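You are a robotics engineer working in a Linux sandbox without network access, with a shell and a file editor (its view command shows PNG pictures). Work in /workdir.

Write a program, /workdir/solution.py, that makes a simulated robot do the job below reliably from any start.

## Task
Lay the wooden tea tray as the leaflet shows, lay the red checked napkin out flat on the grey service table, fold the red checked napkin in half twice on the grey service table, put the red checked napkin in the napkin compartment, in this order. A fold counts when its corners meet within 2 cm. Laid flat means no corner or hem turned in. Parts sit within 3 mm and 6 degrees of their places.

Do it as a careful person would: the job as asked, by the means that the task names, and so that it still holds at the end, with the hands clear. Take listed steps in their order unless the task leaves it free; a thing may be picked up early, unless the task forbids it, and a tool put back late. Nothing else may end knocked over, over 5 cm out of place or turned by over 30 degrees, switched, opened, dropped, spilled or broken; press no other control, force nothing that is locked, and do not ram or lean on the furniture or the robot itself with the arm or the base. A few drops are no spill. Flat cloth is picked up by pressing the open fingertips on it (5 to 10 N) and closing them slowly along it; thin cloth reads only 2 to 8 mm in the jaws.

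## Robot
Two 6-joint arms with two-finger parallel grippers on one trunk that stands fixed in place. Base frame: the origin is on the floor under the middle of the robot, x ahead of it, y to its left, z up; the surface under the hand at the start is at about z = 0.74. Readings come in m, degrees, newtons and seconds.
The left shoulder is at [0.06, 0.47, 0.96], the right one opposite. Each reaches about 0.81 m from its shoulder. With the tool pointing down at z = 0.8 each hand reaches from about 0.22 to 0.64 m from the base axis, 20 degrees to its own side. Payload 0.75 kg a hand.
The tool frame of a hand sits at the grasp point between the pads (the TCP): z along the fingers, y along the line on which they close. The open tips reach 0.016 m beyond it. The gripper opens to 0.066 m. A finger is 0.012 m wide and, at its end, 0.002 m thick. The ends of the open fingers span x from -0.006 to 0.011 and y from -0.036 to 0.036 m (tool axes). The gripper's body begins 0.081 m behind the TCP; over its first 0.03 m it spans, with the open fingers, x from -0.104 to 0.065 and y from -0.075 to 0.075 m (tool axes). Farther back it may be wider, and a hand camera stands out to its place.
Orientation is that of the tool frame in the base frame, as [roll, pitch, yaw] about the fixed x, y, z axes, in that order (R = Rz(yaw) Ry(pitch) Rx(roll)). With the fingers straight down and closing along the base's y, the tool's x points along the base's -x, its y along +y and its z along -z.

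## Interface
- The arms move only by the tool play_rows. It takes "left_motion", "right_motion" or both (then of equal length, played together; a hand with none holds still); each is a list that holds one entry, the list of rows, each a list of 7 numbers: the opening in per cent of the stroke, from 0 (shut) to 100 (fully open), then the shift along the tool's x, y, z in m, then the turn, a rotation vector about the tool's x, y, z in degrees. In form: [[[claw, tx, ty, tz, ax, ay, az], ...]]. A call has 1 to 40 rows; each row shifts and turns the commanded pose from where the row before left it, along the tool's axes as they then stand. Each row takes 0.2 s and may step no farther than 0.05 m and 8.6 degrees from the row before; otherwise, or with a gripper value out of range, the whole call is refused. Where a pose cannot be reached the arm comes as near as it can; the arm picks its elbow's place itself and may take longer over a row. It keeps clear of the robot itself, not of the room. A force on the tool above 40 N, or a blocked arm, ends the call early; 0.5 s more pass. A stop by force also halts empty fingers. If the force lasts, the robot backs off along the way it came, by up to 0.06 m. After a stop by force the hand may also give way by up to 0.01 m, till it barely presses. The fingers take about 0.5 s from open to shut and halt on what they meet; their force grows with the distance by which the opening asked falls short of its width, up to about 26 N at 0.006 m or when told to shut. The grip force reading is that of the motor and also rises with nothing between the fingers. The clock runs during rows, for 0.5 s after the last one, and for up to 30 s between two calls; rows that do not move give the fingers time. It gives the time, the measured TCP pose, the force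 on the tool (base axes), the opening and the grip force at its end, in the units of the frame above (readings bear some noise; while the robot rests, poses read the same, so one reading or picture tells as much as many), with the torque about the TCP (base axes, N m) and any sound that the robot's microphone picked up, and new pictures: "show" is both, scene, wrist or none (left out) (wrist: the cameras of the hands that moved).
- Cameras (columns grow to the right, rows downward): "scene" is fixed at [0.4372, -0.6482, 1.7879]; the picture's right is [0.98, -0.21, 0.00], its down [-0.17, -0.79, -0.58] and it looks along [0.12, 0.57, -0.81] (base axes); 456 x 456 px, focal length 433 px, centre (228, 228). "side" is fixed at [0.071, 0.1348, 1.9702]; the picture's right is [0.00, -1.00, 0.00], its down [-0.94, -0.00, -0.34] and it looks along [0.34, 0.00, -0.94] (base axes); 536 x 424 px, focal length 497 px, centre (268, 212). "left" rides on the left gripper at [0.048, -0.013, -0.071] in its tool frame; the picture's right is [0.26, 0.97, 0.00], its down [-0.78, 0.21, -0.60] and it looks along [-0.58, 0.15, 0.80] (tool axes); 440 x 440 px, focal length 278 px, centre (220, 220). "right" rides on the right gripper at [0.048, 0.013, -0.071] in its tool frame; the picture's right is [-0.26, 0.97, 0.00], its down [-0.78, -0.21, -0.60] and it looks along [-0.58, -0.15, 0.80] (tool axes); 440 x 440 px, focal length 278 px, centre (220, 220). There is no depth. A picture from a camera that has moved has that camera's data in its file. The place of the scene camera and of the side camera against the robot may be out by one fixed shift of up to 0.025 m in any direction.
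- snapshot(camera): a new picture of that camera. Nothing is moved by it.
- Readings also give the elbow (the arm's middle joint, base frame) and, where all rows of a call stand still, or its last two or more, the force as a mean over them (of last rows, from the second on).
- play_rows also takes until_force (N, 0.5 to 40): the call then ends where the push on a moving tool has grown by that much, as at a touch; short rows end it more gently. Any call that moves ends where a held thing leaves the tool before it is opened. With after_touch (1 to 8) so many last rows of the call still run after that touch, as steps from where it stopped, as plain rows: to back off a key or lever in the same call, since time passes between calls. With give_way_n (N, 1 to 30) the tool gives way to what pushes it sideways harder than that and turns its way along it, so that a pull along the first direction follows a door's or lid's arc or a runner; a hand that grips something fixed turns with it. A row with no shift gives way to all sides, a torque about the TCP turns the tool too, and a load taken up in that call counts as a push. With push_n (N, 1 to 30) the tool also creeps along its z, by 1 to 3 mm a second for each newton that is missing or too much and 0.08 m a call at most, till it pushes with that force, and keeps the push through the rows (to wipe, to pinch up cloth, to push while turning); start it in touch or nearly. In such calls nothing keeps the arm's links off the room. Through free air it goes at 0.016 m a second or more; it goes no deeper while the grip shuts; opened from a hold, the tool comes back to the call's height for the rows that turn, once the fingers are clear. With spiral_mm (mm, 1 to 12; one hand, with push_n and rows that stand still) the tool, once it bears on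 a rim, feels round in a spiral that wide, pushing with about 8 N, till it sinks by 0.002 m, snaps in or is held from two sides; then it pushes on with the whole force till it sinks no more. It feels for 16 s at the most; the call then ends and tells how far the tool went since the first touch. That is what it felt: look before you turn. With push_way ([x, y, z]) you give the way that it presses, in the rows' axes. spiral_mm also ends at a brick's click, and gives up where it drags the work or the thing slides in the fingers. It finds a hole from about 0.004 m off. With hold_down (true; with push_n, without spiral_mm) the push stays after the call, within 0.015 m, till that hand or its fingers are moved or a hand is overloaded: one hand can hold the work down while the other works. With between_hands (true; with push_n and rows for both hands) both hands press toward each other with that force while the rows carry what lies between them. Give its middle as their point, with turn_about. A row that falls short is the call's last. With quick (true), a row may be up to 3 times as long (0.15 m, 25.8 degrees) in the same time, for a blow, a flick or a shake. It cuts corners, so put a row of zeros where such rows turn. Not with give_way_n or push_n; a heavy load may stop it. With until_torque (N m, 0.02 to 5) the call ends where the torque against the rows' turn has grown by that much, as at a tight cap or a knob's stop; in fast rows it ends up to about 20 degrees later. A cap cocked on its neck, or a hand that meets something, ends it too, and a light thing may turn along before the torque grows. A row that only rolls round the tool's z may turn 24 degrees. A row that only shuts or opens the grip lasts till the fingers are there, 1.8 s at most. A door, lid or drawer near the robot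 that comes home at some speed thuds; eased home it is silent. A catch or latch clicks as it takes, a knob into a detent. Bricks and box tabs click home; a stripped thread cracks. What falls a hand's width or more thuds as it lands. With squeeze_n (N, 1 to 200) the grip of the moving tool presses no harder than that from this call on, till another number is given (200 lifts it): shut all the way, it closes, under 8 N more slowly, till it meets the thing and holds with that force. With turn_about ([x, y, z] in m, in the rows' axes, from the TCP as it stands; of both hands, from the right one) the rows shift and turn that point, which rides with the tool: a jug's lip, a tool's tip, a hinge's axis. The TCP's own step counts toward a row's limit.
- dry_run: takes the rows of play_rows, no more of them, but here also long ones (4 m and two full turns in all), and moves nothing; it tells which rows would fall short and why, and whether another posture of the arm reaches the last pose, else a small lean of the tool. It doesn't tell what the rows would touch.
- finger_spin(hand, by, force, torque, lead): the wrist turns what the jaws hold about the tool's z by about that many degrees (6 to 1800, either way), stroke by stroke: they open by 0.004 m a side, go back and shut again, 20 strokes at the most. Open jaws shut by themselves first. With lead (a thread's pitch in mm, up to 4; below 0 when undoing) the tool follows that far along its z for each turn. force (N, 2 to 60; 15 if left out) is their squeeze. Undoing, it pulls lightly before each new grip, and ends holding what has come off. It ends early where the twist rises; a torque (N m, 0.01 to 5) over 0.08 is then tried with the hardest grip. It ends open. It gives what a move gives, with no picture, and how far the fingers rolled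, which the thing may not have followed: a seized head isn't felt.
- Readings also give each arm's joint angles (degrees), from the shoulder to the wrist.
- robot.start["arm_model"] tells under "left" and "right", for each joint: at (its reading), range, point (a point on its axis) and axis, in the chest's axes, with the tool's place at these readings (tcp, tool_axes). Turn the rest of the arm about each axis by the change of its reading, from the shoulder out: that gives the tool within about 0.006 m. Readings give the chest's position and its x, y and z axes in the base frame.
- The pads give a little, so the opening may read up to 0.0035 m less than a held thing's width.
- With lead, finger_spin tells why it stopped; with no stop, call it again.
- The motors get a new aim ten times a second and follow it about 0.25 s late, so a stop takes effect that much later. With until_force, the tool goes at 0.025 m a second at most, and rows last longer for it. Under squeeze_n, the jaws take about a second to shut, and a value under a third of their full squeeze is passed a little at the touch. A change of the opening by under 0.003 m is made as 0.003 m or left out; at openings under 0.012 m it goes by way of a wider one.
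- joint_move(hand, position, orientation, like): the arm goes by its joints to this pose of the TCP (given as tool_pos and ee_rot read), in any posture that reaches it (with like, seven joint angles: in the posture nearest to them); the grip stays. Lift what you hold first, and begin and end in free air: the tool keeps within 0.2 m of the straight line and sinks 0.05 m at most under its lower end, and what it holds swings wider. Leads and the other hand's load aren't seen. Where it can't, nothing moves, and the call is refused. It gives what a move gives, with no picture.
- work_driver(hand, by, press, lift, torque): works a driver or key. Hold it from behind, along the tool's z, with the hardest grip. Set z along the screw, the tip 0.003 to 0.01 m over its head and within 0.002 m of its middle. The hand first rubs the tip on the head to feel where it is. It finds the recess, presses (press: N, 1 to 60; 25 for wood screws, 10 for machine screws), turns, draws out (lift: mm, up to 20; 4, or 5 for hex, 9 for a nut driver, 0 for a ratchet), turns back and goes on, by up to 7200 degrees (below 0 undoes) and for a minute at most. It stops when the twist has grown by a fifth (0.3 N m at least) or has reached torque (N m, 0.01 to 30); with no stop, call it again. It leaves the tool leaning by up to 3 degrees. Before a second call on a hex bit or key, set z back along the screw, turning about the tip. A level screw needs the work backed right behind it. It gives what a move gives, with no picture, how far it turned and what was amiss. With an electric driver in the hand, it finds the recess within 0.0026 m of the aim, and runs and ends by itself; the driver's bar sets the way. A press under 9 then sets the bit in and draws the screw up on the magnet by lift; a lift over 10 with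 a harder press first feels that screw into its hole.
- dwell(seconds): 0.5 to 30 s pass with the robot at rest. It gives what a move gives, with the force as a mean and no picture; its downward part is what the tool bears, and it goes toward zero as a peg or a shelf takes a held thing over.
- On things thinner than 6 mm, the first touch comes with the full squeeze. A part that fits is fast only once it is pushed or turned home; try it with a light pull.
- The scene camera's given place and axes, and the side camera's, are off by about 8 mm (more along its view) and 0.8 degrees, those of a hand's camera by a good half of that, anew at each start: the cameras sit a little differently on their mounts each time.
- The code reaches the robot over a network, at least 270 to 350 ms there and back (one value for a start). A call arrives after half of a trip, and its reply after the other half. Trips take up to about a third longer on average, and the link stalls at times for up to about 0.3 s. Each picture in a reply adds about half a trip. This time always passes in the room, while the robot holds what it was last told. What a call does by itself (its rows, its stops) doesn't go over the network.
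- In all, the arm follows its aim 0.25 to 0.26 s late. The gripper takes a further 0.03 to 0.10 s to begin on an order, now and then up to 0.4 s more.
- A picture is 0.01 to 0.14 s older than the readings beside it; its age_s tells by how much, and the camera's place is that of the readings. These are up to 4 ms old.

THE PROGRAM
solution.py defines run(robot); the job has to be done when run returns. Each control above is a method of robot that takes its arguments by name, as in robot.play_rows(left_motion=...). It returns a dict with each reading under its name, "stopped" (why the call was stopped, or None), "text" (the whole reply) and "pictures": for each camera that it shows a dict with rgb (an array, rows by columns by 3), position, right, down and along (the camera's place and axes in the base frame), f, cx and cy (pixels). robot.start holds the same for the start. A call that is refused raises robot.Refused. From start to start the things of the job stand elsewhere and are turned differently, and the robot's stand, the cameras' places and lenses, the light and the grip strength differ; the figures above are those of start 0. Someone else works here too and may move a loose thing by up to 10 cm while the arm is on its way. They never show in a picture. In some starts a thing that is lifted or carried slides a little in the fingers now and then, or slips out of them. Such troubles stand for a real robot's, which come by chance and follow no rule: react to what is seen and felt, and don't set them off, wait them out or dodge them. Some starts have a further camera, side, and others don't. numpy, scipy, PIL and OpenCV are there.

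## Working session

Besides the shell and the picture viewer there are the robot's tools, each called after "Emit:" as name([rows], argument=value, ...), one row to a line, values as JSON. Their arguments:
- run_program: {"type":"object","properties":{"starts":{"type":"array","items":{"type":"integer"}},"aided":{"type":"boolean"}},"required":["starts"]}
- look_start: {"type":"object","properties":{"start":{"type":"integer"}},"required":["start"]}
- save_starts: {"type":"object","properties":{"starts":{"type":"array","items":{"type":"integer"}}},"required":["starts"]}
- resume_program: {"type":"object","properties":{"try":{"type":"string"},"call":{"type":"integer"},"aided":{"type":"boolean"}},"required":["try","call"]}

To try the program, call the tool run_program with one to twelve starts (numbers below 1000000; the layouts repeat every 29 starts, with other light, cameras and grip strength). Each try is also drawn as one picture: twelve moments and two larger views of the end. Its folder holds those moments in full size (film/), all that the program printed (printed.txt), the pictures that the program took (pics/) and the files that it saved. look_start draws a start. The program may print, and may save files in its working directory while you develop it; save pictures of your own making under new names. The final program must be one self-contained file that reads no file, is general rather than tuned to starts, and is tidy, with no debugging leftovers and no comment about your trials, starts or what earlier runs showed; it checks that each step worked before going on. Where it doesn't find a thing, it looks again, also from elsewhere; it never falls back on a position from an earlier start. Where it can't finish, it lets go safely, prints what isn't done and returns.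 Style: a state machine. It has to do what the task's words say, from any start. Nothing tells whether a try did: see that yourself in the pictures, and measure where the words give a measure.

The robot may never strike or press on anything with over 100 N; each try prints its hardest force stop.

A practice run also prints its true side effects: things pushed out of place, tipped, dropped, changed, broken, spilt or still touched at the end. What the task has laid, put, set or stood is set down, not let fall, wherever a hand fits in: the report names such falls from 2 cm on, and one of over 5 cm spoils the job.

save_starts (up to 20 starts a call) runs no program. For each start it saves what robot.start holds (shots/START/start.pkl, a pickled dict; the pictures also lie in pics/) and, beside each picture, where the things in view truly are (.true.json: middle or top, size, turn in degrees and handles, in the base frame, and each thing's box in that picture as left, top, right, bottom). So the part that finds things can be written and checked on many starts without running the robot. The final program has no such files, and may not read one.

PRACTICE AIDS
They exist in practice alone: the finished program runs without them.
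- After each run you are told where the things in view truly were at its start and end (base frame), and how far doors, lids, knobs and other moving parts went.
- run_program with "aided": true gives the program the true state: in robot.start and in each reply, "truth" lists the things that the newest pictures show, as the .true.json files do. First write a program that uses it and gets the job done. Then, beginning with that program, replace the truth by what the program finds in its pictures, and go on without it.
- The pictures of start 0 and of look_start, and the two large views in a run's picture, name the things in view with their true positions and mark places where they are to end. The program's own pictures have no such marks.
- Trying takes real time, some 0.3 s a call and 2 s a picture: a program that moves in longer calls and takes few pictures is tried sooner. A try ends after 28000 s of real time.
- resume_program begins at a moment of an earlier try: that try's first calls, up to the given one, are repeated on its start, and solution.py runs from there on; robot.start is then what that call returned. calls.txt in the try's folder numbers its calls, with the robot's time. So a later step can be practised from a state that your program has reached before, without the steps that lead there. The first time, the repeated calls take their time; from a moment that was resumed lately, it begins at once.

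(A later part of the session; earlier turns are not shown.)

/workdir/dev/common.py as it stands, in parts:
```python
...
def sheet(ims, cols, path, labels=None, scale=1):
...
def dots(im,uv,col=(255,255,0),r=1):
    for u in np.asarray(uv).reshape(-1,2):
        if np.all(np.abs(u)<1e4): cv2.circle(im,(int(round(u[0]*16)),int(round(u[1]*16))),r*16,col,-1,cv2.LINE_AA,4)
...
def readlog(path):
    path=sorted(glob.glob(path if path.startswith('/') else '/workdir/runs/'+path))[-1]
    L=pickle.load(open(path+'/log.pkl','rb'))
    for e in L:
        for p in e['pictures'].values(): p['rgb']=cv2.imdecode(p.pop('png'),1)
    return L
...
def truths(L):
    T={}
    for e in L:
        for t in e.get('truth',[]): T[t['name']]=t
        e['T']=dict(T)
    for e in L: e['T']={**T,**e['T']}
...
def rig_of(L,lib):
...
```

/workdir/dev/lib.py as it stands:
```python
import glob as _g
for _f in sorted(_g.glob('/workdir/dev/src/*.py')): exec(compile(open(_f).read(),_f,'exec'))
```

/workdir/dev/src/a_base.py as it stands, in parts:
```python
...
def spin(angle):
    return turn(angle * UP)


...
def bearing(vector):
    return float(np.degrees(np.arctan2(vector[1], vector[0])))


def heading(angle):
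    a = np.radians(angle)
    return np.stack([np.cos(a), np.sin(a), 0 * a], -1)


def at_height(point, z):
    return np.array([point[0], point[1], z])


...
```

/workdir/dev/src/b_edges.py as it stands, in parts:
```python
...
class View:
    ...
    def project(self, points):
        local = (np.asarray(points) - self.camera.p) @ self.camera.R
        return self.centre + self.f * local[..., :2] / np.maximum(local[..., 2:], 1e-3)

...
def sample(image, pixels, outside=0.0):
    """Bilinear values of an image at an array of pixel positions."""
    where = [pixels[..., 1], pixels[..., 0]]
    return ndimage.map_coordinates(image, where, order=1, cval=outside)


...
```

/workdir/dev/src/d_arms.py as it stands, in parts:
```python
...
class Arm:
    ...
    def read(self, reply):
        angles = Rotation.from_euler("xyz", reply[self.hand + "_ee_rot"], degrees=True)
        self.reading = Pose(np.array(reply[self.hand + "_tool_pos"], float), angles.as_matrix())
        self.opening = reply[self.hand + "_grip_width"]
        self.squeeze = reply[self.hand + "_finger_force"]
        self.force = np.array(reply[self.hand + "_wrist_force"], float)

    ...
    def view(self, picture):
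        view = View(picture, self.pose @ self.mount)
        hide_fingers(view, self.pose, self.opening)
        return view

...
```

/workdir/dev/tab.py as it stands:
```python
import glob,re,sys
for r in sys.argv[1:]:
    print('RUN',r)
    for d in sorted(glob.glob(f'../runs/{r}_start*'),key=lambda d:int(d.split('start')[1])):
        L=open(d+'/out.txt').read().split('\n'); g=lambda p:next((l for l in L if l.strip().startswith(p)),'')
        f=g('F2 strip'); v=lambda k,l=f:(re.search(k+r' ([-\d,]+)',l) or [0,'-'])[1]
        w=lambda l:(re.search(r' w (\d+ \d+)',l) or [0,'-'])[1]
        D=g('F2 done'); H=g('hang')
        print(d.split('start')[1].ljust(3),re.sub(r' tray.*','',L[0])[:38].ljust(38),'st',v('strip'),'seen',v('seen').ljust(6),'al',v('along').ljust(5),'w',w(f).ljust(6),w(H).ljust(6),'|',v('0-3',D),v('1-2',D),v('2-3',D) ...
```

```bash
cd /workdir/dev; python3 tab.py 027 028 029 030 031 2>&1 | cut -c1-150
```

```text
RUN 027
8   heel -0.0045 roll (5, 5) c 0.08        st 15 seen 3,1    al 0,0   w 21 40  21 38  | -8,-20 -5,-1 4,-12 max 22
9   heel -0.006 roll (5, 5) c 0.08         st 15 seen 1,-2   al 0,0   w 16 36  16 36  | 2,-14 1,0 23,0 max 28
15  heel -0.0045 roll (5, 35) c 0.08       st 16 seen 1,0    al 0,1   w 16 26  16 22  | -9,-8 4,13 2,-11 max 18
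17  heel -0.006 roll (5, 35) c 0.08        st 14 seen 4,-2   al -1,1  w 22 34  22 34  | -5,-11 -1,-7 3,4 max 17
21  heel -0.0045 roll (5, 5) c 0.055       st 15 seen 1,-2   al -1,1  w 16 0   -      | - - - max -
25  heel -0.006 roll (5, 5) c 0.055        st 16 seen 3,1    al 2,1   w 21 24  21 24  | -16,-7 5,19 11,-21 max 32
37  heel -0.0045 roll (5, 35) c 0.055      st 15 seen 1,-3   al 0,0   w 16 26  16 22  | -6,-11 -1,-6 4,0 max 15
38  heel -0.006 roll (5, 35) c 0.055       st 12 seen 1,0    al 0,-1  w 18 0   -      | - - - max -
44  heel -0.0045 roll (5, 5) c 0.04        st 15 seen 1,-2   al 0,-1  w 16 33  16 33  | 1,-9 1,2 17,-3 max 25
46  heel -0.006 roll (5, 5) c 0.04         st 15 seen 3,-3   al 1,0   w 17 23  17 22  | 1,-17 4,-2 6,-8 max 17
50  heel -0.0045 roll (5, 35) c 0.04       st 12 seen 1,1    al 1,0   w 16 2   -      | - - - max -
54  heel -0.006 roll (5, 35) c 0.04        st 16 seen 3,-3   al -1,0  w 18 26  18 23  | -6,-20 -1,-3 2,-19 max 22
RUN 028
8   B tension 0 low 0.015                  st 16 seen -      al 1,1   w 42 44  18 40  | -6,-13 -6,-2 4,-6 max 14
9   C tension 0 low 0.015                  st 16 seen -      al -1,1  w 64 36  16 32  | -4,-10 -12,-4 8,-19 max 23
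15  B tension 0.005 low 0.015              st 16 seen -      al 1,1   w 51 45  16 38  | -9,-18 -1,-7 0,10 max 29
17  C tension 0.005 low 0.015              st 14 seen -      al 0,1   w 42 34  17 25  | -9,-15 -3,6 3,-12 max 17
21  B tension 0 low 0.03                   st 15 seen -      al -1,0  w 43 11  16 24  | -16,-15 -1,-1 -58,-69 max 92
25  C tension 0 low 0.03                   st 15 seen -      al -2,1  w 42 6   18 18  | -1,-2 16,6 -44,-82 max 93
37  B tension 0.005 low 0.03               st 15 seen -      al 1,1   w 26 26  26 26  | -5,-15 1,-1 0,-14 max 16
38  C tension 0.005 low 0.03               st 12 seen -      al 0,-1  w 46 36  16 32  | -2,-14 -2,-4 7,-12 max 17
44  B tension 0 low 0.015                  st 15 seen -      al 1,3   w 32 36  29 34  | -9,-16 -4,2 3,-22 max 22
46  C tension 0 low 0.015                  st 15 seen -      al 1,1   w 61 44  16 18  | -6,-21 -1,-2 6,6 max 30
50  B tension 0.005 low 0.015              st 14 seen -      al 2,-1  w 16 36  16 32  | -1,-9 -4,-7 8,-4 max 12
54  C tension 0.005 low 0.015              st 15 seen -      al 2,-1  w 47 26  18 23  | -5,-11 -1,0 8,-12 max 14
RUN 029
8   bias 0 spread 0.04 pin 0.034           st 16 seen 6,0    al 3,0   w 43 44  39 34  | 9,-9 -7,1 17,-17 max 24
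9   bias 0.003 spread 0.04 pin 0.034       st 16 seen 4,1    al 0,0   w 20 36  20 32  | -7,-13 -4,1 2,-4 max 15
15  bias 0.006 spread 0.04 pin 0.034       st 14 seen 7,-2   al 1,2   w 22 35  22 32  | -5,-10 -5,-5 5,-29 max 34
17  bias 0 spread 0 pin 0.026              st 16 seen 2,-1   al -2,-1 w 76 36  67 25  | -11,-15 -7,11 7,-37 max 38
21  bias 0.003 spread 0 pin 0.026          st 14 seen 4,-1   al 2,2   w 16 43  16 35  | -6,-15 0,-8 4,-4 max 16
25  bias 0.006 spread 0 pin 0.026          st 16 seen 6,-1   al -1,1  w 54 48  48 45  | -4,-16 -6,-4 8,-28 max 32
37  bias 0 spread 0.055 pin 0.034          st 15 seen 2,-1   al -1,0  w 51 42  16 38  | -10,-15 -5,-10 2,-2 max 18
38  bias 0.003 spread 0.055 pin 0.034      st 14 seen 4,-2   al 1,2   w 60 52  24 22  | -8,-20 -11,-3 7,-22 max 25
44  bias 0.006 spread 0.055 pin 0.034      st 14 seen 8,-2   al 0,0   w 27 32  16 30  | -4,-11 -15,-10 6,-32 max 43
46  bias 0 spread 0.04 pin 0.026           st 14 seen 1,-1   al 0,0   w 65 19  16 19  | -20,-23 18,2 -2,13 max 52
50  bias 0.003 spread 0.04 pin 0.026       st 14 seen 4,0    al 1,0   w 62 0   -      | - - - max -
54  bias 0.006 spread 0.04 pin 0.026       st 15 seen 11,4   al 1,3   w 21 34  21 29  | -7,-7 -3,2 3,-32 max 32
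RUN 030
8   far 0.004 shift (0.005, 0.001)         st 16 seen 1,-1   al 1,-1  w 36 29  18 27  | -5,-19 -1,-16 1,12 max 32
9   far 0.011 shift (0.005, 0.001)         st 16 seen 0,-2   al 0,2   w 44 32  20 32  | -4,66 -6,35 9,-9 max 77
15  far 0.016 shift (0.005, 0.001)         st 16 seen -1,3   al -1,0  w 38 35  16 26  | 48,100 88,92 -57,18 max 133
17  far 0.021 shift (0.005, 0.001)         st - seen -      al -     w -      -      | - - - max -
21  far 0.004 shift (0.003, 0.003)         st 15 seen 4,-2   al -1,0  w 27 35  16 32  | -3,-14 3,-3 4,17 max 32
25  far 0.011 shift (0.003, 0.003)         st 15 seen 3,3    al 0,0   w 18 30  18 18  | -15,57 -38,-8 -2,21 max 59
37  far 0.016 shift (0.003, 0.003)         st 16 seen -2,0   al -2,0  w 26 48  16 22  | -8,-6 -6,4 6,3 max 17
38  far 0.021 shift (0.003, 0.003)         st 14 seen -2,-2  al 0,0   w 43 48  17 22  | -5,-8 -4,12 2,2 max 22
44  far 0.004 shift (0, 0)                 st 16 seen 1,-1   al 1,0   w 18 37  18 33  | 27,158 -119,-38 -1,19 max 230
46  far 0.011 shift (0, 0)                 st 15 seen 1,0    al 0,2   w 17 50  16 43  | -34,-40 -8,-70 4,10 max 74
50  far 0.016 shift (0, 0)                 st 14 seen 0,-1   al 0,0   w 18 40  16 36  | 1,-18 -1,7 12,-14 max 18
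54  far 0.021 shift (0, 0)                 st 15 seen -3,-3  al 0,3   w 26 26  18 26  | -1,1 -8,11 3,20 max 31
RUN 031
8   far 0.007 anchor 0 flat 0              st 16 seen 4,2    al -1,2  w 61 36  -      | -8,-11 -4,4 3,-9 max 14
9   far 0.014 anchor 1 flat 0              st 15 seen 1,-1   al -1,-1 w 32 40  -      | -18,-20 -2,13 2,0 max 38
15  far 0.018 anchor 0 flat 1              st 15 seen -2,-1  al 0,1   w 45 22  -      | -4,-8 -4,8 8,-7 max 12
17  far 0.007 anchor 1 flat 1              st 15 seen 4,-1   al -2,0  w 67 39  -      | -5,-9 2,-8 0,5 max 15
21  far 0.014 anchor 0 flat 0              st 15 seen 5,3    al 1,3   w 78 19  -      | -27,43 0,22 22,-28 max 86
25  far 0.018 anchor 1 flat 0              st 15 seen -2,-1  al -2,1  w 30 30  -      | -9,-8 -4,8 2,-3 max 15
37  far 0.007 anchor 0 flat 1              st - seen -      al -     w -      -      | - - - max -
38  far 0.014 anchor 1 flat 1              st 15 seen -1,2   al -1,-1 w 43 37  -      | -9,-6 -4,-1 4,-20 max 21
44  far 0.018 anchor 0 flat 0              st 12 seen -1,-2  al 1,-1  w 22 36  -      | -4,-3 -2,4 2,0 max 8
46  far 0.007 anchor 1 flat 0              st 15 seen 2,-2   al 1,1   w 32 46  -      | -7,-16 -2,-4 2,4 max 22
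50  far 0.014 anchor 0 flat 1              st 14 seen 1,1    al 1,1   w 110 106 -      | -7,-3 -3,0 3,5 max 13
54  far 0.018 anchor 1 flat 1              st 16 seen -2,-4  al 1,3   w 49 49  -      | -8,-8 -7,-2 -1,6 max 16
```

```bash
cd /workdir/dev; cat t_f2.py; python3 t_f2.py 031 "F2 off" 8 9 15 21 38 46 2>&1 | tail -3
```

```text
"""t_f2.py RUN tag starts: orthophoto (right camera) with true corners"""
import sys,lib
from common import *
ims=[];lab=[]
for s in sys.argv[3:]:
    L=readlog(f'{sys.argv[1]}_start{s}'); truths(L); rig=rig_of(L,vars(lib))
    es=[e for e in L if e['tag']==sys.argv[2] and 'right' in e['pictures']]
    if not es: continue
    e=es[-1]; rig['right'].read(e); v=rig['right'].view(e['pictures']['right']); C=np.array(e['T']['red checked napkin']['own_corners']); c=np.array(e['T']['red checked napkin']['centre'])
    P=lib.Plan(c[:2]-.12,c[:2]+.12,.0006,c[2] if c[2]>.745 else .744); im=np.dstack([P.laid(v,v.rgb[...,k].astype(np.float32)) for k in range(3)]); im=np.ascontiguousarray(np.clip(im*(120/im.mean())**.8,0,255).astype(np.uint8))
    for k in range(4): dots(im,P.cells(C[k])[::-1],[(0,0,255),(255,255,0),(0,255,255),(0,255,0)][k],2)
    ims.append(im[::-1,::-1]); lab.append(s)
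sheet(ims,3,'/workdir/view/a.png',lab)
```

View /workdir/view/a.png

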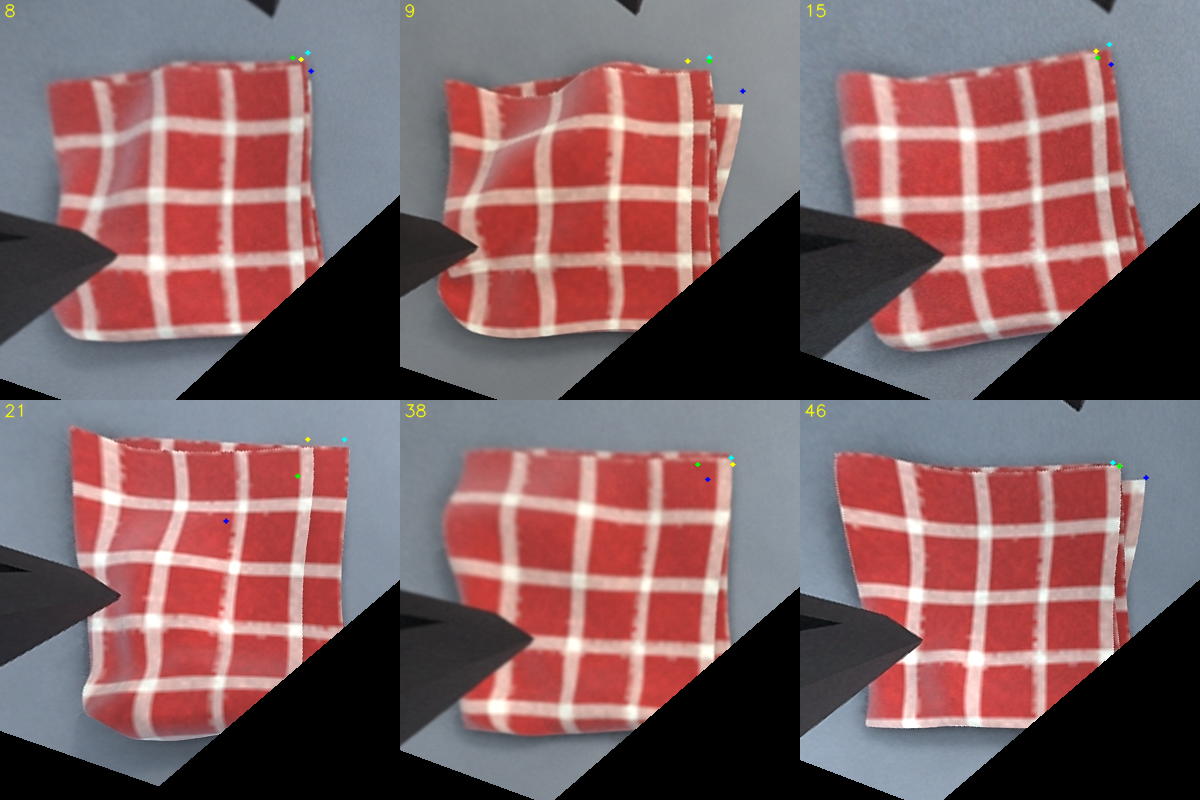

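```bash
cd /workdir/dev; ls -t *.py | head -60 | tr '\n' ' '; echo; for r in 004 006 007 008 009 010 011 012 013 014 023 024 025 026; do d=$(ls -d ../runs/${r}_start* | head -1); echo "== $d"; ls $d | tr '\n' ' '; echo; (cat $d/out.txt 2>/dev/null || cat $d/printed.txt) | head -5 | cut -c1-170; done
```

```text
xv.py e3.py t_abs.py t_lev.py t_np.py t_hang.py t_f2.py tab.py xu.py xs.py ed.py tang.py xr.py t_st.py t_p2.py e2.py xo.py t_mesh.py t_stripe.py mk.py e1.py xn.py mock2.py t_heldpot.py t_bias.py hover.py ba2.py ba_data.py jit.py t_near.py slides.py trace.py build.py t_held.py t_yaw.py t_part2.py t_spot.py partdata.py mock.py xg.py xf.py f2search.py fric.py calls.py shw.py xt.py xq.py phases.py t_cloth.py resid.py zoom.py xp.py common.py show.py slack.py err2.py err_model.py tray_ba.py fingers_ba.py lib.py 
== ../runs/004_start1
calls.txt film film.png log.pkl pics printed.txt solution.py 
above left rows 15 t 3.7 real 6.4 cmd [0.263  0.1373 0.79  ] err [4.5 0.4 3.2] [-0.4 -0.5  0.2] F [0.3, -0.6, 1.2] w 0.04 0.0 None
above right rows 15 t 3.7 real 6.4 cmd [ 0.272  -0.1257  0.79  ] err [0.4 2.9 6. ] [ 0.8 -0.4 -0.2] F [-0.4, 0.6, 1.4] w 0.04 0.1 None
   nap [[0.242, 0.167, 0.741], [0.253, -0.156, 0.741], [0.576, -0.151, 0.741], [0.564, 0.172, 0.741]] 0.742 1.0
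touch left rows 10 t 7.1 real 7.2 cmd [0.263  0.1373 0.74  ] err [ 4.4  1.  17.9] [ 0.1 -0.6  0.4] F [-0.8, 0.7, 1.1] w 0.0399 0.1 stopped in row 10 (left hand): the forc
   TEXT ["stopped in row 10 (left hand): the force on the tool changed by as much as was asked; the commanded pose now lies on the row's line, as far along as the tool go
== ../runs/006_start40
calls.txt film film.png log.pkl out.txt pics printed.txt solution.py 
survey left rows 8 t 2.4 real 5.0 cmd [0.33 0.4  1.08] err [ 6.1 -1.3 -1.3] [ 0.1 -0.1 -0.1] F [4.1, -1.1, 1.2] w 0.0659 0.0 None
survey right rows 8 t 2.4 real 5.0 cmd [ 0.3  -0.33  1.05] err [-0.5  2.9 -1.9] [ 0.6 -0.1 -0.1] F [2.0, 0.6, 0.9] w 0.0659 0.0 None
   nap [[0.322, 0.29, 0.741], [0.212, -0.014, 0.741], [0.514, -0.13, 0.741], [0.624, 0.174, 0.741]] 0.742 1.0
survey left rows 3 t 4.7 real 3.1 cmd [0.42 0.33 1.05] err [-3.9  0.6  1.1] [ 0.   0.5 -0. ] F [-2.7, 1.3, -2.1] w 0.0659 0.0 None
survey right rows 3 t 4.7 real 3.1 cmd [ 0.338 -0.305  0.973] err [-2.3 -0.2  4.5] [ 1.2 -0.2  0. ] F [-0.9, 1.3, 1.1] w 0.0659 0.0 None
== ../runs/007_start100
calls.txt film film.png log.pkl out.txt pics printed.txt solution.py 
 [0.3795, 0.3297, 0.9756] [179.7, -0.7, 180.0] 1.3
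 [0.3799, -0.3296, 0.9715] [-179.4, -1.3, 180.0] 3.1
done
== ../runs/008_start15
calls.txt film film.png log.pkl out.txt pics printed.txt solution.py 
right tray 1.0 0.8090909090909091 0.8737864077669902
right tray 0.9808917197452229 0.7136363636363636 0.9223300970873787
right tray 1.0 0.6727272727272727 0.8446601941747572
right tray 1.0 0.6136363636363636 0.8640776699029126
right tray 0.9857142857142858 0.6363636363636364 0.9320388349514563
== ../runs/009_start15
calls.txt film film.png log.pkl out.txt pics printed.txt solution.py 
right tray 1.0 0.8090909090909091 0.8640776699029126
right tray 0.9810126582278481 0.7181818181818181 0.9223300970873787
right tray 1.0 0.6772727272727272 0.8543689320388349
right tray 1.0 0.6090909090909091 0.883495145631068
right tray 0.9787234042553191 0.6409090909090909 0.9223300970873787
== ../runs/010_start15
calls.txt film film.png log.pkl out.txt pics printed.txt solution.py 
start [[0.267, 0.196], [0.339, -0.119], [0.655, -0.053], [0.583, 0.262]] top 0.746 open 1.0 d [323, 323, 323, 323, 461, 452]
  down l z-0.4 r0.2 w44.8 f0 F12 | r z3.4 r-0.4 w45.1 f1 F7 | 
  press l z-0.3 r0.1 w44.8 f0 F8 | r z3.6 r-0.5 w45.1 f1 F8 | 
  level l z-0.3 r0.1 w44.8 f0 F8 | r z3.5 r-0.3 w45.4 f1 F10 | 
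  level l z-0.4 r0.0 w44.8 f0 F11 | r z3.3 r0.4 w44.8 f0 F8 | 
== ../runs/011_start15
calls.txt film film.png log.pkl out.txt pics printed.txt solution.py 
d,crease,width,pin 8 8 0.055 16
start [[0.267, 0.196], [0.339, -0.119], [0.655, -0.053], [0.583, 0.262]] top 0.746 open 1.0 d [323, 323, 323, 323, 461, 452]
  down l z-0.3 r0.0 w45.1 f0 F11 | r z3.3 r-0.1 w45.1 f0 F11 | 
  press l z-0.2 r0.0 w45.1 f0 F8 | r z3.3 r-0.0 w45.1 f1 F8 | 
  shut l z-0.2 r0.1 w1.9 f33 F7 | r z3.5 r0.1 w2.6 f3 F7 | 
== ../runs/012_start15
calls.txt film film.png log.pkl out.txt pics printed.txt solution.py 
both,shift,pin,side 0 7 30 0
start [[0.267, 0.196], [0.339, -0.119], [0.655, -0.053], [0.583, 0.262]] top 0.746 open 1.0 d [323, 323, 323, 323, 461, 452]
  edges (9, 3) (23, 25)
  pressed l z-0.3 r-0.2 w45.1 f0 F8 | r z3.3 r0.1 w45.1 f0 F8 | 
  landed [-0.  -0.4 -0.9] [-1.2 -0.4  2.6]
== ../runs/013_start15
calls.txt film film.png log.pkl out.txt pics printed.txt solution.py 
x 33
start [[0.267, 0.196], [0.339, -0.119], [0.655, -0.053], [0.583, 0.262]] top 0.746 open 1.0 d [323, 323, 323, 323, 461, 452]
F1 done [[0.265, 0.201], [0.282, -0.122], [0.282, -0.126], [0.273, 0.198]] top 0.755 open 0.52 d [323, 4, 324, 9, 327, 320]
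  sweep left lean 40 clear 380 362 floor 24 land [0.6 0.4 2.8] shut [13.2  2.   2.7] w 0.0026
  sweep right lean 12 clear 35 29 floor 60 land [ 0.1 -0.1  3.5] shut [-7.2  0.6  4.1] w 0.0019
== ../runs/014_start15
calls.txt film film.png log.pkl out.txt pics printed.txt solution.py 
left inset, far inset, pin 8 20 30
start [[0.267, 0.196], [0.339, -0.119], [0.655, -0.053], [0.583, 0.262]] top 0.746 open 1.0 d [323, 323, 323, 323, 461, 452]
R F1 hang sep 296 w 16 22 | 316,-5,144 -7,10,141 -10,0,145 311,-15,138 | max (13, 11)
R F1 base sep 292 w 16 22 | 317,133 -5,139 -9,140 313,122 | max (11, 4)
R F1 tension sep 298 w 19 22 | 321,132 -3,141 -8,134 315,122 | max (13, 9)
== ../runs/023_start15
calls.txt film film.png log.pkl out.txt pics printed.txt solution.py 
shift 0.003 w 0.056 far 0.014 scoop tray [ 0.437 -0.256  0.74 ]
  grab land 1,-1,-1 0,0,3 shut 3,-3 2,0 w 19 22 len 296
F1 done   0-3 -11,3   1-2 0,4     z 1,2,1,1 top 15 open 0.53 w 656 659 t42
  F2 near -12 strip 14 far 156 leans (2, 18) b -1.0
  grab land 2,1,1 -3,1,5 shut 2,2 -5,2 w 35 29 len 147
== ../runs/024_start15
calls.txt film film.png log.pkl out.txt pics printed.txt solution.py 
left (0.012, 8) comb 0.022 w 0.046 deeper 0.003 pin 0.02 tray [ 0.437 -0.256  0.74 ]
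  F1 land 1,1 w 22 19
F1 low    0-3 -9,3    1-2 -2,3    z 1,2,1,1 top 30 open 0.49 w 22 19 t35
F1 done   0-3 -9,4    1-2 -3,4    z 1,2,1,1 top 14 open 0.53 w 659 656 t44
  F2 strip 14 leans (4, 20) land -1,1 shut -3,-1 5,-1 w 16 22 len 140
== ../runs/025_start15
calls.txt film film.png log.pkl out.txt pics printed.txt solution.py 
heel 0.006 w 0.046 far 0.006 head 180 tray [ 0.437 -0.256  0.74 ]
  F1 geo 0 2 land -1,-2 seen -1,-2 w 22 19
F1 done   0-3 -5,7    1-2 -3,6    z 1,2,1,1 top 16 open 0.52 w 221 218 t43
  F2 strip 15 leans (4, 18) geo -3 1 land 0,1 seen 1,-1 along 1,0 shut -1,3 w 16 22
hang      0-3 79,-121 1-2 -5,-154 2-3 104,41  max 164 z 12,22,1,1 top 178 open 0.14 w 16 22 t74
== ../runs/026_start15
calls.txt film film.png log.pkl out.txt pics printed.txt solution.py 
bias (-0.002, -0.003) roll 5 pin 0.034 tray [ 0.437 -0.256  0.74 ]
  F1 geo 0 2 land 0,-1 seen 0,0 w 22 22
F1 done   0-3 -5,6    1-2 -1,6    z 1,2,1,1 top 16 open 0.53 w 224 224 t45
  F2 strip 16 leans (4, 18) geo -3 1 land -1,2 seen -1,-2 along 0,1 shut -2,2 w 22 29
hang      0-3 0,5     1-2 3,-9    2-3 25,26   max 36 z 7,22,11,8 top 178 open 0.1 w 22 29 t79
```

```bash
cd /workdir/dev; cat t_mesh.py | head -40; for s in 15 17 21 25; do for r in 011 012 013; do f=../runs/${r}_start$s/out.txt; [ -f $f ] && { echo "== $r $s"; grep -v '^  \(down\|press\|level\|shut\|lift\)' $f | cut -c1-175 | tail -9; }; done; done | head -90
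```

```text
from common import *
import lib as B
ims=[];lab=[]
for s,tag,h in ((50,'take','right'),(44,'F2 done','left'),(38,'F1 done','right'),(9,'F1 done','left'),(46,'U','right'),(37,'take','right')):
    L=readlog(f'023_start{s}'); es=[e for e in L if e['tag']==tag and h in e['pictures']]
    if not es: continue
    im=es[0]['pictures'][h]['rgb']; ims.append(np.clip(im*(110/im.mean())**.7,0,255).astype(np.uint8)); lab.append(f'{s} {tag}')
sheet(ims,3,'/workdir/view/a.png',lab,1.15)
for s in (15,44,50,37):
    L=readlog(f'023_start{s}'); truths(L); rig=rig_of(L,vars(B)); e=[e for e in L if e['tag']=='pinch' and 'left' in e['pictures']][0]; C=np.array(e['T']['red checked napkin']['own_corners'])
    a=rig['right']; a.read(e); v=a.view(e['pictures']['right']); u=B.unit(C[2]-C[1]); n=np.cross(u,B.UP); m=(C[1]+C[2])/2
    S=np.arange(-.07,.07,.001); T=np.arange(-.005,.02,.0001); P=m+S[:,None,None]*u+T[:,None]*n; px=v.project(P); red=B.sample(v.rgb[...,0].astype(np.float32),px)-B.sample(v.rgb[...,2].astype(np.float32),px)
    g=-np.gradient(B.ndimage.gaussian_filter1d(red,3,1),axis=1); g=np.maximum(g-.3*g.max(1,keepdims=True),0); E=(g*T).sum(1)/g.sum(1)
    print(s,np.round(np.diff(B.ndimage.gaussian_filter1d(E,1.2)[::3])/.003*100).astype(int))
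== 011 15
F2 low [[0.318, 0.099], [0.332, 0.078], [0.332, 0.094], [0.333, 0.096]] top 0.772 open 0.24 d [25, 16, 2, 15, 15, 18]
F2 done [[0.321, 0.097], [0.333, 0.078], [0.334, 0.093], [0.335, 0.094]] top 0.769 open 0.26 d [22, 15, 1, 14, 14, 16]
pinched3 [[0.316, 0.093], [0.332, 0.081], [0.333, 0.096], [0.334, 0.098]] top 0.777 open 0.25 d [20, 15, 3, 19, 17, 17]
  C hang r z49.7 r0.0 w1.6 f33 F-2 | 
C hang [[0.276, -0.056], [0.301, -0.054], [0.299, -0.04], [0.3, -0.038]] top 0.803 open 0.26 d [25, 14, 3, 30, 28, 16]
  C low r z15.5 r0.4 w1.6 f33 F3 | 
C low [[0.273, -0.185], [0.297, -0.182], [0.297, -0.167], [0.299, -0.167]] top 0.771 open 0.29 d [24, 15, 3, 32, 30, 15]
C done [[0.273, -0.185], [0.297, -0.182], [0.297, -0.167], [0.299, -0.167]] top 0.77 open 0.29 d [24, 15, 3, 32, 30, 15]
done
== 012 15
  held {'left': 0.0022, 'right': 0.0016}
F2 done [[0.353, 0.116], [0.328, 0.066], [0.313, 0.084], [0.304, 0.098]] top 0.784 open 0.29 d [56, 23, 17, 52, 51, 40]
pinched3 [[0.33, 0.113], [0.32, 0.068], [0.303, 0.085], [0.292, 0.098]] top 0.785 open 0.27 d [46, 24, 17, 41, 39, 41]
  C hang r z48.8 r0.2 w8.6 f30 F-1 | 
C hang [[0.305, -0.048], [0.308, -0.078], [0.291, -0.061], [0.28, -0.051]] top 0.811 open 0.26 d [30, 24, 15, 25, 19, 39]
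  C low r z16.4 r0.1 w8.6 f30 F1 | 
C low [[0.3, -0.168], [0.305, -0.193], [0.289, -0.176], [0.277, -0.169]] top 0.779 open 0.27 d [26, 23, 14, 23, 14, 37]
C done [[0.3, -0.168], [0.305, -0.193], [0.289, -0.176], [0.277, -0.169]] top 0.778 open 0.28 d [26, 23, 14, 23, 14, 37]
done
== 013 15
F2 open [[0.267, 0.185], [0.293, 0.162], [0.431, 0.085], [0.276, 0.184]] top 0.771 open 0.26 d [35, 158, 184, 9, 192, 28]
F2 done [[0.267, 0.185], [0.308, 0.164], [0.43, 0.089], [0.276, 0.184]] top 0.771 open 0.26 d [46, 143, 181, 9, 189, 38]
  sweep right lean 33 clear 298 281 floor 35 land [1.8 3.8 7.7] shut [  9.1 -17.3   7. ] w 0.0355
  C hang r z49.8 r-1.4 w2.9 f34 F-2 | 
C hang [[0.248, -0.121], [0.284, -0.137], [0.414, -0.199], [0.257, -0.122]] top 0.827 open 0.22 d [47, 146, 181, 9, 189, 40]
  C low r z18.0 r0.9 w2.9 f33 F7 | 
C low [[0.264, -0.243], [0.278, -0.257], [0.41, -0.327], [0.267, -0.245]] top 0.79 open 0.23 d [28, 150, 165, 10, 168, 20]
C done [[0.267, -0.243], [0.277, -0.257], [0.409, -0.34], [0.268, -0.246]] top 0.785 open 0.25 d [27, 156, 170, 10, 174, 18]
done
== 011 17
F2 low [[0.3, 0.098], [0.31, 0.061], [0.327, 0.08], [0.309, 0.093]] top 0.774 open 0.26 d [38, 25, 22, 10, 32, 32]
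F2 done [[0.298, 0.092], [0.309, 0.06], [0.325, 0.079], [0.311, 0.09]] top 0.777 open 0.27 d [34, 25, 18, 13, 30, 30]
pinched3 [[0.286, 0.078], [0.303, 0.052], [0.317, 0.073], [0.302, 0.082]] top 0.79 open 0.26 d [31, 25, 17, 16, 31, 30]
  C hang r z50.4 r0.2 w8.4 f32 F-2 | 
C hang [[0.266, -0.066], [0.291, -0.078], [0.304, -0.057], [0.288, -0.049]] top 0.817 open 0.26 d [28, 25, 18, 28, 39, 29]
  C low r z16.7 r0.1 w8.4 f32 F2 | 
C low [[0.269, -0.187], [0.292, -0.194], [0.305, -0.176], [0.291, -0.169]] top 0.784 open 0.27 d [27, 22, 16, 31, 40, 25]
C done [[0.269, -0.187], [0.292, -0.194], [0.305, -0.176], [0.291, -0.169]] top 0.777 open 0.28 d [27, 22, 16, 31, 40, 25]
done
== 012 17
  held {'left': 0.0022, 'right': 0.0017}
F2 done [[0.318, 0.105], [0.29, 0.08], [0.287, 0.098], [0.307, 0.1]] top 0.772 open 0.27 d [38, 18, 20, 12, 32, 26]
pinched3 [[0.298, 0.084], [0.281, 0.073], [0.277, 0.088], [0.296, 0.088]] top 0.783 open 0.25 d [20, 16, 19, 5, 21, 21]
  C hang r z52.4 r-0.3 w2.5 f12 F-2 | 
C hang [[0.292, -0.073], [0.276, -0.083], [0.27, -0.068], [0.291, -0.07]] top 0.812 open 0.24 d [19, 16, 21, 3, 23, 20]
  C low r z17.5 r0.5 w2.8 f13 F6 | 
C low [[0.294, -0.186], [0.28, -0.188], [0.273, -0.179], [0.295, -0.182]] top 0.778 open 0.25 d [14, 11, 22, 4, 22, 16]
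C done [[0.293, -0.184], [0.28, -0.188], [0.273, -0.179], [0.295, -0.181]] top 0.774 open 0.27 d [14, 11, 22, 4, 21, 17]
done
== 013 17
F2 open [[0.263, 0.208], [0.288, 0.206], [0.255, -0.094], [0.272, 0.202]] top 0.774 open 0.39 d [33, 302, 297, 11, 302, 27]
F2 done [[0.263, 0.208], [0.288, 0.211], [0.255, -0.094], [0.272, 0.202]] top 0.774 open 0.39 d [31, 307, 297, 11, 302, 26]
  sweep right lean 5 clear 393 382 floor 68 land [ 0.2 -1.7  0.5] shut [ 1.4 -8.1 -0.4] w 0.0022
  C hang r z47.8 r0.1 w1.7 f3 F-2 | 
C hang [[0.259, 0.077], [0.27, 0.066], [0.331, -0.185], [0.268, 0.073]] top 0.841 open 0.38 d [22, 272, 284, 10, 290, 17]
  C low r z17.4 r0.2 w1.7 f3 F2 | 
C low [[0.269, -0.059], [0.282, -0.073], [0.334, -0.321], [0.278, -0.064]] top 0.81 open 0.37 d [22, 260, 272, 10, 279, 15]
C done [[0.269, -0.059], [0.282, -0.074], [0.317, -0.363], [0.278, -0.064]] top 0.787 open 0.38 d [23, 291, 302, 10, 308, 15]
done
== 011 21
F2 low [[0.309, 0.115], [0.299, 0.071], [0.515, 0.079], [0.441, 0.153]] top 0.792 open 0.36 d [45, 216, 105, 137, 209, 164]
F2 done [[0.309, 0.116], [0.3, 0.071], [0.515, 0.079], [0.439, 0.154]] top 0.788 open 0.38 d [46, 215, 107, 135, 209, 162]
pinched3 [[0.303, 0.112], [0.298, 0.067], [0.515, 0.078], [0.436, 0.156]] top 0.785 open 0.35 d [45, 217, 111, 140, 215, 164]
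  C hang r z50.0 r0.0 w9.5 f33 F-2 | 
C hang [[0.263, -0.042], [0.259, -0.08], [0.469, -0.027], [0.397, 0.014]] top 0.809 open 0.35 d [38, 217, 83, 145, 207, 167]
  C low r z15.9 r0.4 w9.5 f33 F2 | 
C low [[0.269, -0.157], [0.269, -0.194], [0.476, -0.115], [0.39, -0.105]] top 0.776 open 0.37 d [37, 222, 87, 132, 211, 150]
C done [[0.269, -0.156], [0.269, -0.194], [0.476, -0.115], [0.39, -0.105]] top 0.775 open 0.38 d [38, 222, 87, 131, 211, 150]
done
== 012 21
  landed [ 1.9  1.2 -0.9] [ 0.   1.1 -0.8]
  held {'left': 0.0024, 'right': 0.0024}
F1 done [[0.278, 0.237], [0.315, -0.085], [0.319, -0.087], [0.287, 0.235]] top 0.754 open 0.53 d [324, 4, 324, 9, 327, 321]
F2 axis 6.869024351690923 len 0.14810868765132354
leans (8, 33)
  edges (7, 22) (11, 12)
  landed [-0.8  0.8  0.4] [-3.4  0.2 -2. ]
pinched2 [[0.319, 0.253], [0.307, -0.056], [0.306, -0.057], [0.324, 0.249]] top 0.786 open 0.46 d [309, 2, 307, 6, 310, 305]
no pinch2
== 013 21
F2 open [[0.245, 0.171], [0.427, 0.052], [0.419, 0.048], [0.352, 0.172]] top 0.766 open 0.28 d [217, 9, 141, 107, 213, 142]
F2 done [[0.239, 0.141], [0.438, 0.056], [0.43, 0.048], [0.346, 0.16]] top 0.773 open 0.29 d [216, 11, 140, 109, 212, 139]
  sweep right lean 14 clear 312 299 floor 59 land [-0.  -0.8  1.1] shut [  4.4 -15.5  -0.2] w 0.0173
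  C hang r z47.6 r-0.5 w2.7 f33 F-1 | 
C hang [[0.218, -0.102], [0.411, -0.194], [0.406, -0.197], [0.316, -0.076]] top 0.817 open 0.26 d [224, 6, 165, 101, 221, 166]
  C low r z15.9 r0.3 w2.7 f33 F2 | 
C low [[0.231, -0.218], [0.41, -0.335], [0.406, -0.337], [0.27, -0.187]] top 0.783 open 0.28 d [214, 5, 203, 50, 212, 204]
C done [[0.233, -0.22], [0.411, -0.342], [0.405, -0.345], [0.27, -0.187]] top 0.782 open 0.29 d [218, 8, 208, 54, 215, 210]
done
```

```bash
cd /workdir/dev; ls ../runs/012_start15/pics | head -40 | tr '\n' ' '; cat show.py; cat xq.py | head -80 | cut -c1-260
```

```text
000_left.json 000_left.png 000_right.json 000_right.png 000_scene.json 000_scene.png 000_side.json 000_side.png 001_left.json 001_left.png 001_right.json 001_right.png 002_left.json 002_left.png 002_right.json 002_right.png 011_left.json 011_left.png 011_right.json 011_right.png 019_left.json 019_left.png 019_right.json 019_right.png 021_scene.json 021_scene.png 022_left.json 022_left.png 022_right.json 022_right.png 024_right.json 024_right.png 033_left.json 033_left.png 033_right.json 033_right.png 034_scene.json 034_scene.png 042_left.json 042_left.png """show.py RUN cam tag1,tag2 starts... : sheet of snapshots"""
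import sys
from common import *
run,cam,tags=sys.argv[1:4]; ims=[]; lab=[]; tags=tags.split(',')
for s in sys.argv[4:]:
    L=readlog(f'{run}_start{s}')
    for t in tags:
        c=cam
        if ':' in t: c,t=t.split(':')
        k=-1
        if '#' in t: t,k=t.split('#'); k=int(k)
        es=[e for e in L if e['tag']==t and c in e['pictures']]
        if not es: ims.append(np.zeros((10,10,3),np.uint8)); lab.append(''); continue
        p=es[min(k,len(es)-1)]['pictures'][c]
        if c=='side': im=ortho(p,.17,.66,-.19,.39,.745,.0018)
        elif c=='scene':
            u=proj(p,[.42,.07,.8]); d=np.linalg.norm(p['position']-[.42,.07,.8]); h=p['f']*.27/d; im=crop(p['rgb'],u,h,150/h)[0]
        else: im=cv2.resize(p['rgb'],(300,300),interpolation=cv2.INTER_AREA)
        ims.append(np.clip(im*(110/max(im.mean(),40))**.7,0,255).astype(np.uint8)); lab.append(f'{s} {t}')
sheet(ims,len(tags) if len(tags)>2 else 4 if len(tags)==2 else 5,'/workdir/view/a.png',lab)
"""cloth experiments, second set"""
from xp import *
SPH=np.array([[0,y,-.095,.024] for y in(-.052,-.026,0,.026,.052)]+[[-.045,0,-.105,.025],[-.078,0,-.1,.03],[.048,0,-.078,.022],[0,0,-.135,.035],[0,0,-.17,.03],[0,0,-.2,.035],[0,.025,-.055,.022],[0,-.025,-.055,.022],[0,0,-.02,.02]])
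def balls(h,P):
    j=joints_of(h,P); el=SHOULDERS[h]+UPPER_ARM*(spin(j[0])@turn([0,-j[1],0]))[:,0]; w=P([0,0,-.2])
    return np.r_[P(SPH[:,:3]),w+np.linspace(.15,1,7)[:,None]*(el-w)],np.r_[SPH[:,3],[.035]*7]
def clearance(A,B):
    (a,ra),(b,rb)=balls('left',A),balls('right',B); return (np.linalg.norm(a[:,None]-b,axis=2)-ra[:,None]-rb).min()
def floor_gap(h,P): a,r=balls(h,P); return (a[:,2]-r)[:11].min()-TABLE_Z
def tilted(h,point,R,about=None):
    ax=np.cross(unit(level(point-SHOULDERS[h])),UP) if about is None else about
    for t in sorted(range(-60,61),key=abs):
        P=tip_pose(point,turn(ax*t)@R)
        if within_reach(h,P): return P
    print('  NO TILT',h,point); return tip_pose(point,R)
def see(s,tag,c=(.38,.05),cams=('scene',)):
    s.r.tag=tag; P=Span(np.array([*c,0]),90,.36,(0,0)).poses(.25)
    s.rig.follow({h:[P[h]] for h in P},opening=FULL_OPENING,rest=1,show=True)
    V=list(s.rig.views.values()); s.snap(tag,cams)
    if MOCK:
        import types; C=np.array([[.42,.2,.741],[.26,.2,.741],[.26,-.12,.741],[.42,-.12,.741]])
        return types.SimpleNamespace(corners=C,centre=C.mean(0),yaw=0,edge=lambda *a:(.08,.01))
    return Cloth(V,np.array([*c,0]))
def edges(s,span,w):
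    if MOCK: return {h:(span.end(h)+.01*span.outward(h),.01) for h in HANDS}
    E=look_at_edges(s.rig,span,w); return E
def grab(s,span,w,push=6):
    rig=s.rig; G={h:span.upright(h) for h in HANDS}
    pressed=press_down(rig,G,w,push); gather(rig,HANDS,pressed)
    span=span.through(*[rig[h].pose(toe(G[h].R)) for h in HANDS])
    st=rig.follow({h:[span.pose(h,.03)] for h in HANDS},opening=0,step=.008,rest=1)
    return span if all(rig[h].opening>.0007 for h in G) else None
def fold1(s,y=.06,b=90):
    rig=s.rig; cl=see(s,'start',(.42,.05),()); C=cl.corners[np.argsort(cl.corners@heading(cl.yaw+90))]
    span=Span(None,0,0,(8,8)).through(C[2:].mean(0),C[:2].mean(0)); span.length-=.03
    s.r.tag='pinch'; E=edges(s,span,.045); span=span.through(*[E[h][0]-.015*span.outward(h) for h in HANDS])
    span=grab(s,span,.045)
    if not span: raise Trouble('no pinch')
    end=replace(span,centre=np.array([max(.41,s.tray.p[0]-.208+.175),max(.02,s.tray.p[1]+.123+.172),0]),bearing=b,leans=(10,20))
    s.r.tag='F1 low'; rig.follow({h:[replace(span,leans=(12,18)).pose(h,.16)] for h in HANDS},step=.02)
    lay_down(rig,end,heading(b-90),.24); return see(s,'F1 done',(.38,.06),())
def sweep(s,h,pin,inward,forward,lean,roll,w=.05,push=5,via=None):
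    """roll<0: outer finger lower"""
    rig=s.rig; pin=at_height(pin,TABLE_Z)
    for l in range(lean,55):
        R=facing(forward,l); G=standing_on(pin-inward*w/2,R).turned(turn(roll*np.cross(UP,inward)),pin)
        if within_reach(h,G): break
    o='left' if h=='right' else 'right'; cl=lambda P:round(1000*clearance(**dict(zip('AB',(P,rig[o].pose) if h=='left' else (rig[o].pose,P)))))
    rig.go(h,G.raised(.1).shifted(0 if via is None else via),G.raised(.04),opening=w,rest=1,show=True)
    pressed=press_down(rig,{h:G},w,push); z0=rig[h].pose(toe(R))
    gather(rig,[h],pressed,inward); p=rig[h].pose(toe(R)); w0=rig[h].opening
    print('  sweep',h,'lean',l,'clear',cl(G),cl(G.raised(.04)),'floor',round(floor_gap(h,G)*1000),'land',np.round((z0+inward*w/2-pin)*1000,1),'shut',np.round((p-pin)*1000,1),'w',w0)
    return at_height(rig[h].pose(TIP),TABLE_Z),facing(forward,l)
def mirror(P,m,n): return P-2*((P-m)@n)*n
def report(s,tag,cam='scene'):
    s.r.tag=tag; s.r.snapshot(camera=cam); rig=s.rig; A,B=[rig[h].pose(TIP) for h in HANDS]; u=unit(level(A-B)); n=np.cross(UP,u); C=s.C()
    P=np.round(np.c_[(C-B)@u,(C-B)@n,(B-C)[:,2]]*1000).astype(int); d=np.linalg.norm(C[:,None]-C,axis=2)*1000
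    print('R',tag,'sep',round(norm(A-B)*1000),'w',*[round(rig[h].opening*1e4) for h in HANDS],'|',*[','.join(map(str,p if p[2]>60 else p[:2])) for p in P],'| max',round(d.max()) if d.max()<200 else (round(d[0,3]),round(d[1,2])))
def rolled(span,h,z,want):
    P=span.upright(h,z); ax=heading(span.bearing)
    for r in sorted(range(-60,61),key=lambda r:abs(r-want)):
        Q=P.turned(turn(r*ax),span.end(h,z))
        if within_reach(h,Q): return Q
    print('  NOREACH',h,span.centre,z); return P
BASE=((.22,.152),(.148,.125),(.092,.085),(.037,.035),(0,.012))
def lay2(s,end,way,prof=BASE,roll=0):
    sg=np.sign(np.cross(heading(end.bearing),-UP)@-way)
    K=[{h:rolled(replace(end,centre=end.centre-d*way),h,z,sg*roll*min(1,i/2)) for h in HANDS} for i,(d,z) in enumerate(prof)]
    s.rig.follow({h:[K[0][h].raised(.012),K[0][h]] for h in HANDS},step=.02,rest=1)
    st=s.rig.follow({h:[k[h] for k in K[1:]] for h in HANDS},step=.02,rest=1)
    if st: print('  STOP',st[:80])
    return K[-1]
def relift(s,end,way,back=.08):
    s.rig.follow({h:[replace(end,centre=end.centre-f*back*way).pose(h,z) for f,z in((.3,.08),(1,.17))] for h in HANDS},step=.025)
def release(s,P,way):
    s.rig.grip(HANDS,.022,1)
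    s.rig.follow({h:[P[h].shifted(a*way+u*UP) for a,u in((.012,.006),(.03,.025),(.02,.13))] for h in HANDS},step=.012)
def carry(s,cl,pin,z=.05,low=.016,tilt=3):
    rig=s.rig; box=s.tray(COMPARTMENT); rig.go('left',PARKED['left'])
    way=heading(cl.yaw-90); P=cl.centre+way*(cl.edge(cl.centre,way,.015)[0]-pin)
```

```bash
cd /workdir/dev; for s in 15 17 21 25 37 38 44 46 50 54 60 61 62 63; do for r in 010 013; do f=../runs/${r}_start$s/out.txt; [ -f $f ] && { echo -n "$r $s: "; grep '^F2 done' $f | sed 's/.*top/top/' | tr '\n' ' '; head -1 $f | cut -c1-30; }; done; done; python3 - <<'E'
from common import *
L=readlog('013_start15'); print([ (e['tag'],list(e['pictures'])) for e in L if e['pictures']])
E
ls ../runs | grep '^013' | tr '\n' ' '
```

```text
010 15: start [[0.267, 0.196], [0.339,
013 15: top 0.771 open 0.26 d [46, 143, 181, 9, 189, 38] x 33
010 17: top 0.771 open 0.36 d [102, 149, 12, 157, 159, 156] start [[0.209, 0.225], [0.289,
013 17: top 0.774 open 0.39 d [31, 307, 297, 11, 302, 26] x 33
010 21: top 0.77 open 0.34 d [80, 128, 9, 134, 128, 137] start [[0.279, 0.287], [0.294,
013 21: top 0.773 open 0.29 d [216, 11, 140, 109, 212, 139] y 25
010 25: top 0.767 open 0.32 d [75, 102, 14, 101, 93, 100] start [[0.337, 0.285], [0.276,
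013 25: top 0.777 open 0.23 d [153, 44, 160, 17, 169, 141] y 25
010 37: top 0.765 open 0.28 d [7, 19, 2, 22, 22, 19] right tray 1.0 0.9272727272727
013 37: top 0.768 open 0.26 d [79, 119, 165, 33, 196, 52] y 33
010 38: top 0.767 open 0.37 d [116, 191, 13, 136, 148, 180] right tray 0.9940828402366864 
013 38: top 0.774 open 0.23 d [176, 22, 173, 11, 177, 170] y 33
010 44: top 0.767 open 0.35 d [119, 105, 10, 214, 213, 109] right tray 1.0 0.8136363636363
013 44: top 0.773 open 0.26 d [41, 11, 217, 175, 50, 212] d 32
010 46: top 0.77 open 0.33 d [85, 110, 11, 89, 93, 116] right tray 1.0 0.8272727272727
013 46: top 0.781 open 0.24 d [214, 5, 202, 12, 211, 205] d 32
010 50: top 0.776 open 0.34 d [106, 155, 17, 153, 160, 159] right tray 1.0 0.7 0.961538461
013 50: top 0.782 open 0.25 d [90, 5, 208, 213, 86, 208] d 42
010 54: top 0.771 open 0.37 d [159, 106, 44, 225, 254, 96] right tray 1.0 0.8136363636363
013 54: top 0.779 open 0.23 d [42, 9, 30, 25, 40, 32] d 42
[('start', ['scene', 'right', 'left', 'side']), ('start', ['right', 'left']), ('pinch', ['right', 'left']), ('F1 done', ['right', 'left']), ('pinch2', ['left']), ('pinch2', ['right']), ('pinched2', ['scene']), ('F2 hang', ['right', 'left']), ('F2 hang', ['scene']), ('F2 low', ['right', 'left']), ('F2 low', ['scene']), ('F2 low', ['scene']), ('F2 open', ['right', 'left']), ('F2 open', ['scene']), ('F2 done', ['right', 'left']), ('F2 done', ['scene']), ('sweep', ['right']), ('C hang', ['right']), ('C low', ['right']), ('C done', ['right'])]
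013_start15 013_start17 013_start21 013_start25 013_start37 013_start38 013_start44 013_start46 013_start50 013_start54 013_start8 013_start9 
```

```bash
cd /workdir/dev; cat > t_flat.py <<'E'
import sys,lib
from common import *
ims=[];lab=[]
for run,s,tag in (('024',50,'start'),('024',50,'F1 done')):
    L=readlog(f'{run}_start{s}'); truths(L); rig=rig_of(L,vars(lib))
    e=[e for e in L[1:] if e['tag']==tag and 'right' in e['pictures'] and 'left' in e['pictures']][-1]
    C=np.array(e['T']['red checked napkin']['own_corners']); c=C.mean(0) if tag=='start' else C.mean(0)+[.08,0,0]
    yaw=lib.bearing(C[0]+C[3]-C[1]-C[2])-90
    g=np.arange(-.18,.18,.0005); P=lib.at_height(c,.7415)-g[:,None,None]*lib.heading(yaw)-g[None,:,None]*lib.heading(yaw+90); acc=0;W=1e-9
    for h in lib.HANDS:
        rig[h].read(e); v=rig[h].view(e['pictures'][h]); px=v.project(P); w=(lib.sample(v.clear.astype(np.float32),px)>.99)/np.sum((P-v.camera.p)**2,-1)**6
        im=np.dstack([lib.sample(v.rgb[...,k].astype(np.float32),px) for k in range(3)]); acc=acc+w[...,None]*im*120/v.rgb.mean(); W=W+w
    im=np.ascontiguousarray(np.clip(acc/W[...,None],0,255).astype(np.uint8))
    for k in range(4): dots(im,np.array([360-(C[k]-c)@lib.heading(yaw+90)/.0005,360-(C[k]-c)@lib.heading(yaw)/.0005]),[(0,0,255),(255,255,0),(0,255,255),(0,255,0)][k],3)
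    im[360,::4]=(0,255,0); im[::4,360]=(0,255,0)
    ims.append(im); lab.append(tag); print(np.round((C-c)@lib.spin(yaw)*1000))
sheet(ims,2,'/workdir/view/a.png',lab)
E
python3 t_flat.py
```

```text
[[-162.  164.    0.]
 [-162. -158.    0.]
 [ 162. -165.    0.]
 [ 162.  158.    0.]]
[[ -83.  164.    0.]
 [ -84. -160.    0.]
 [ -76. -167.    0.]
 [ -77.  155.    0.]]
```

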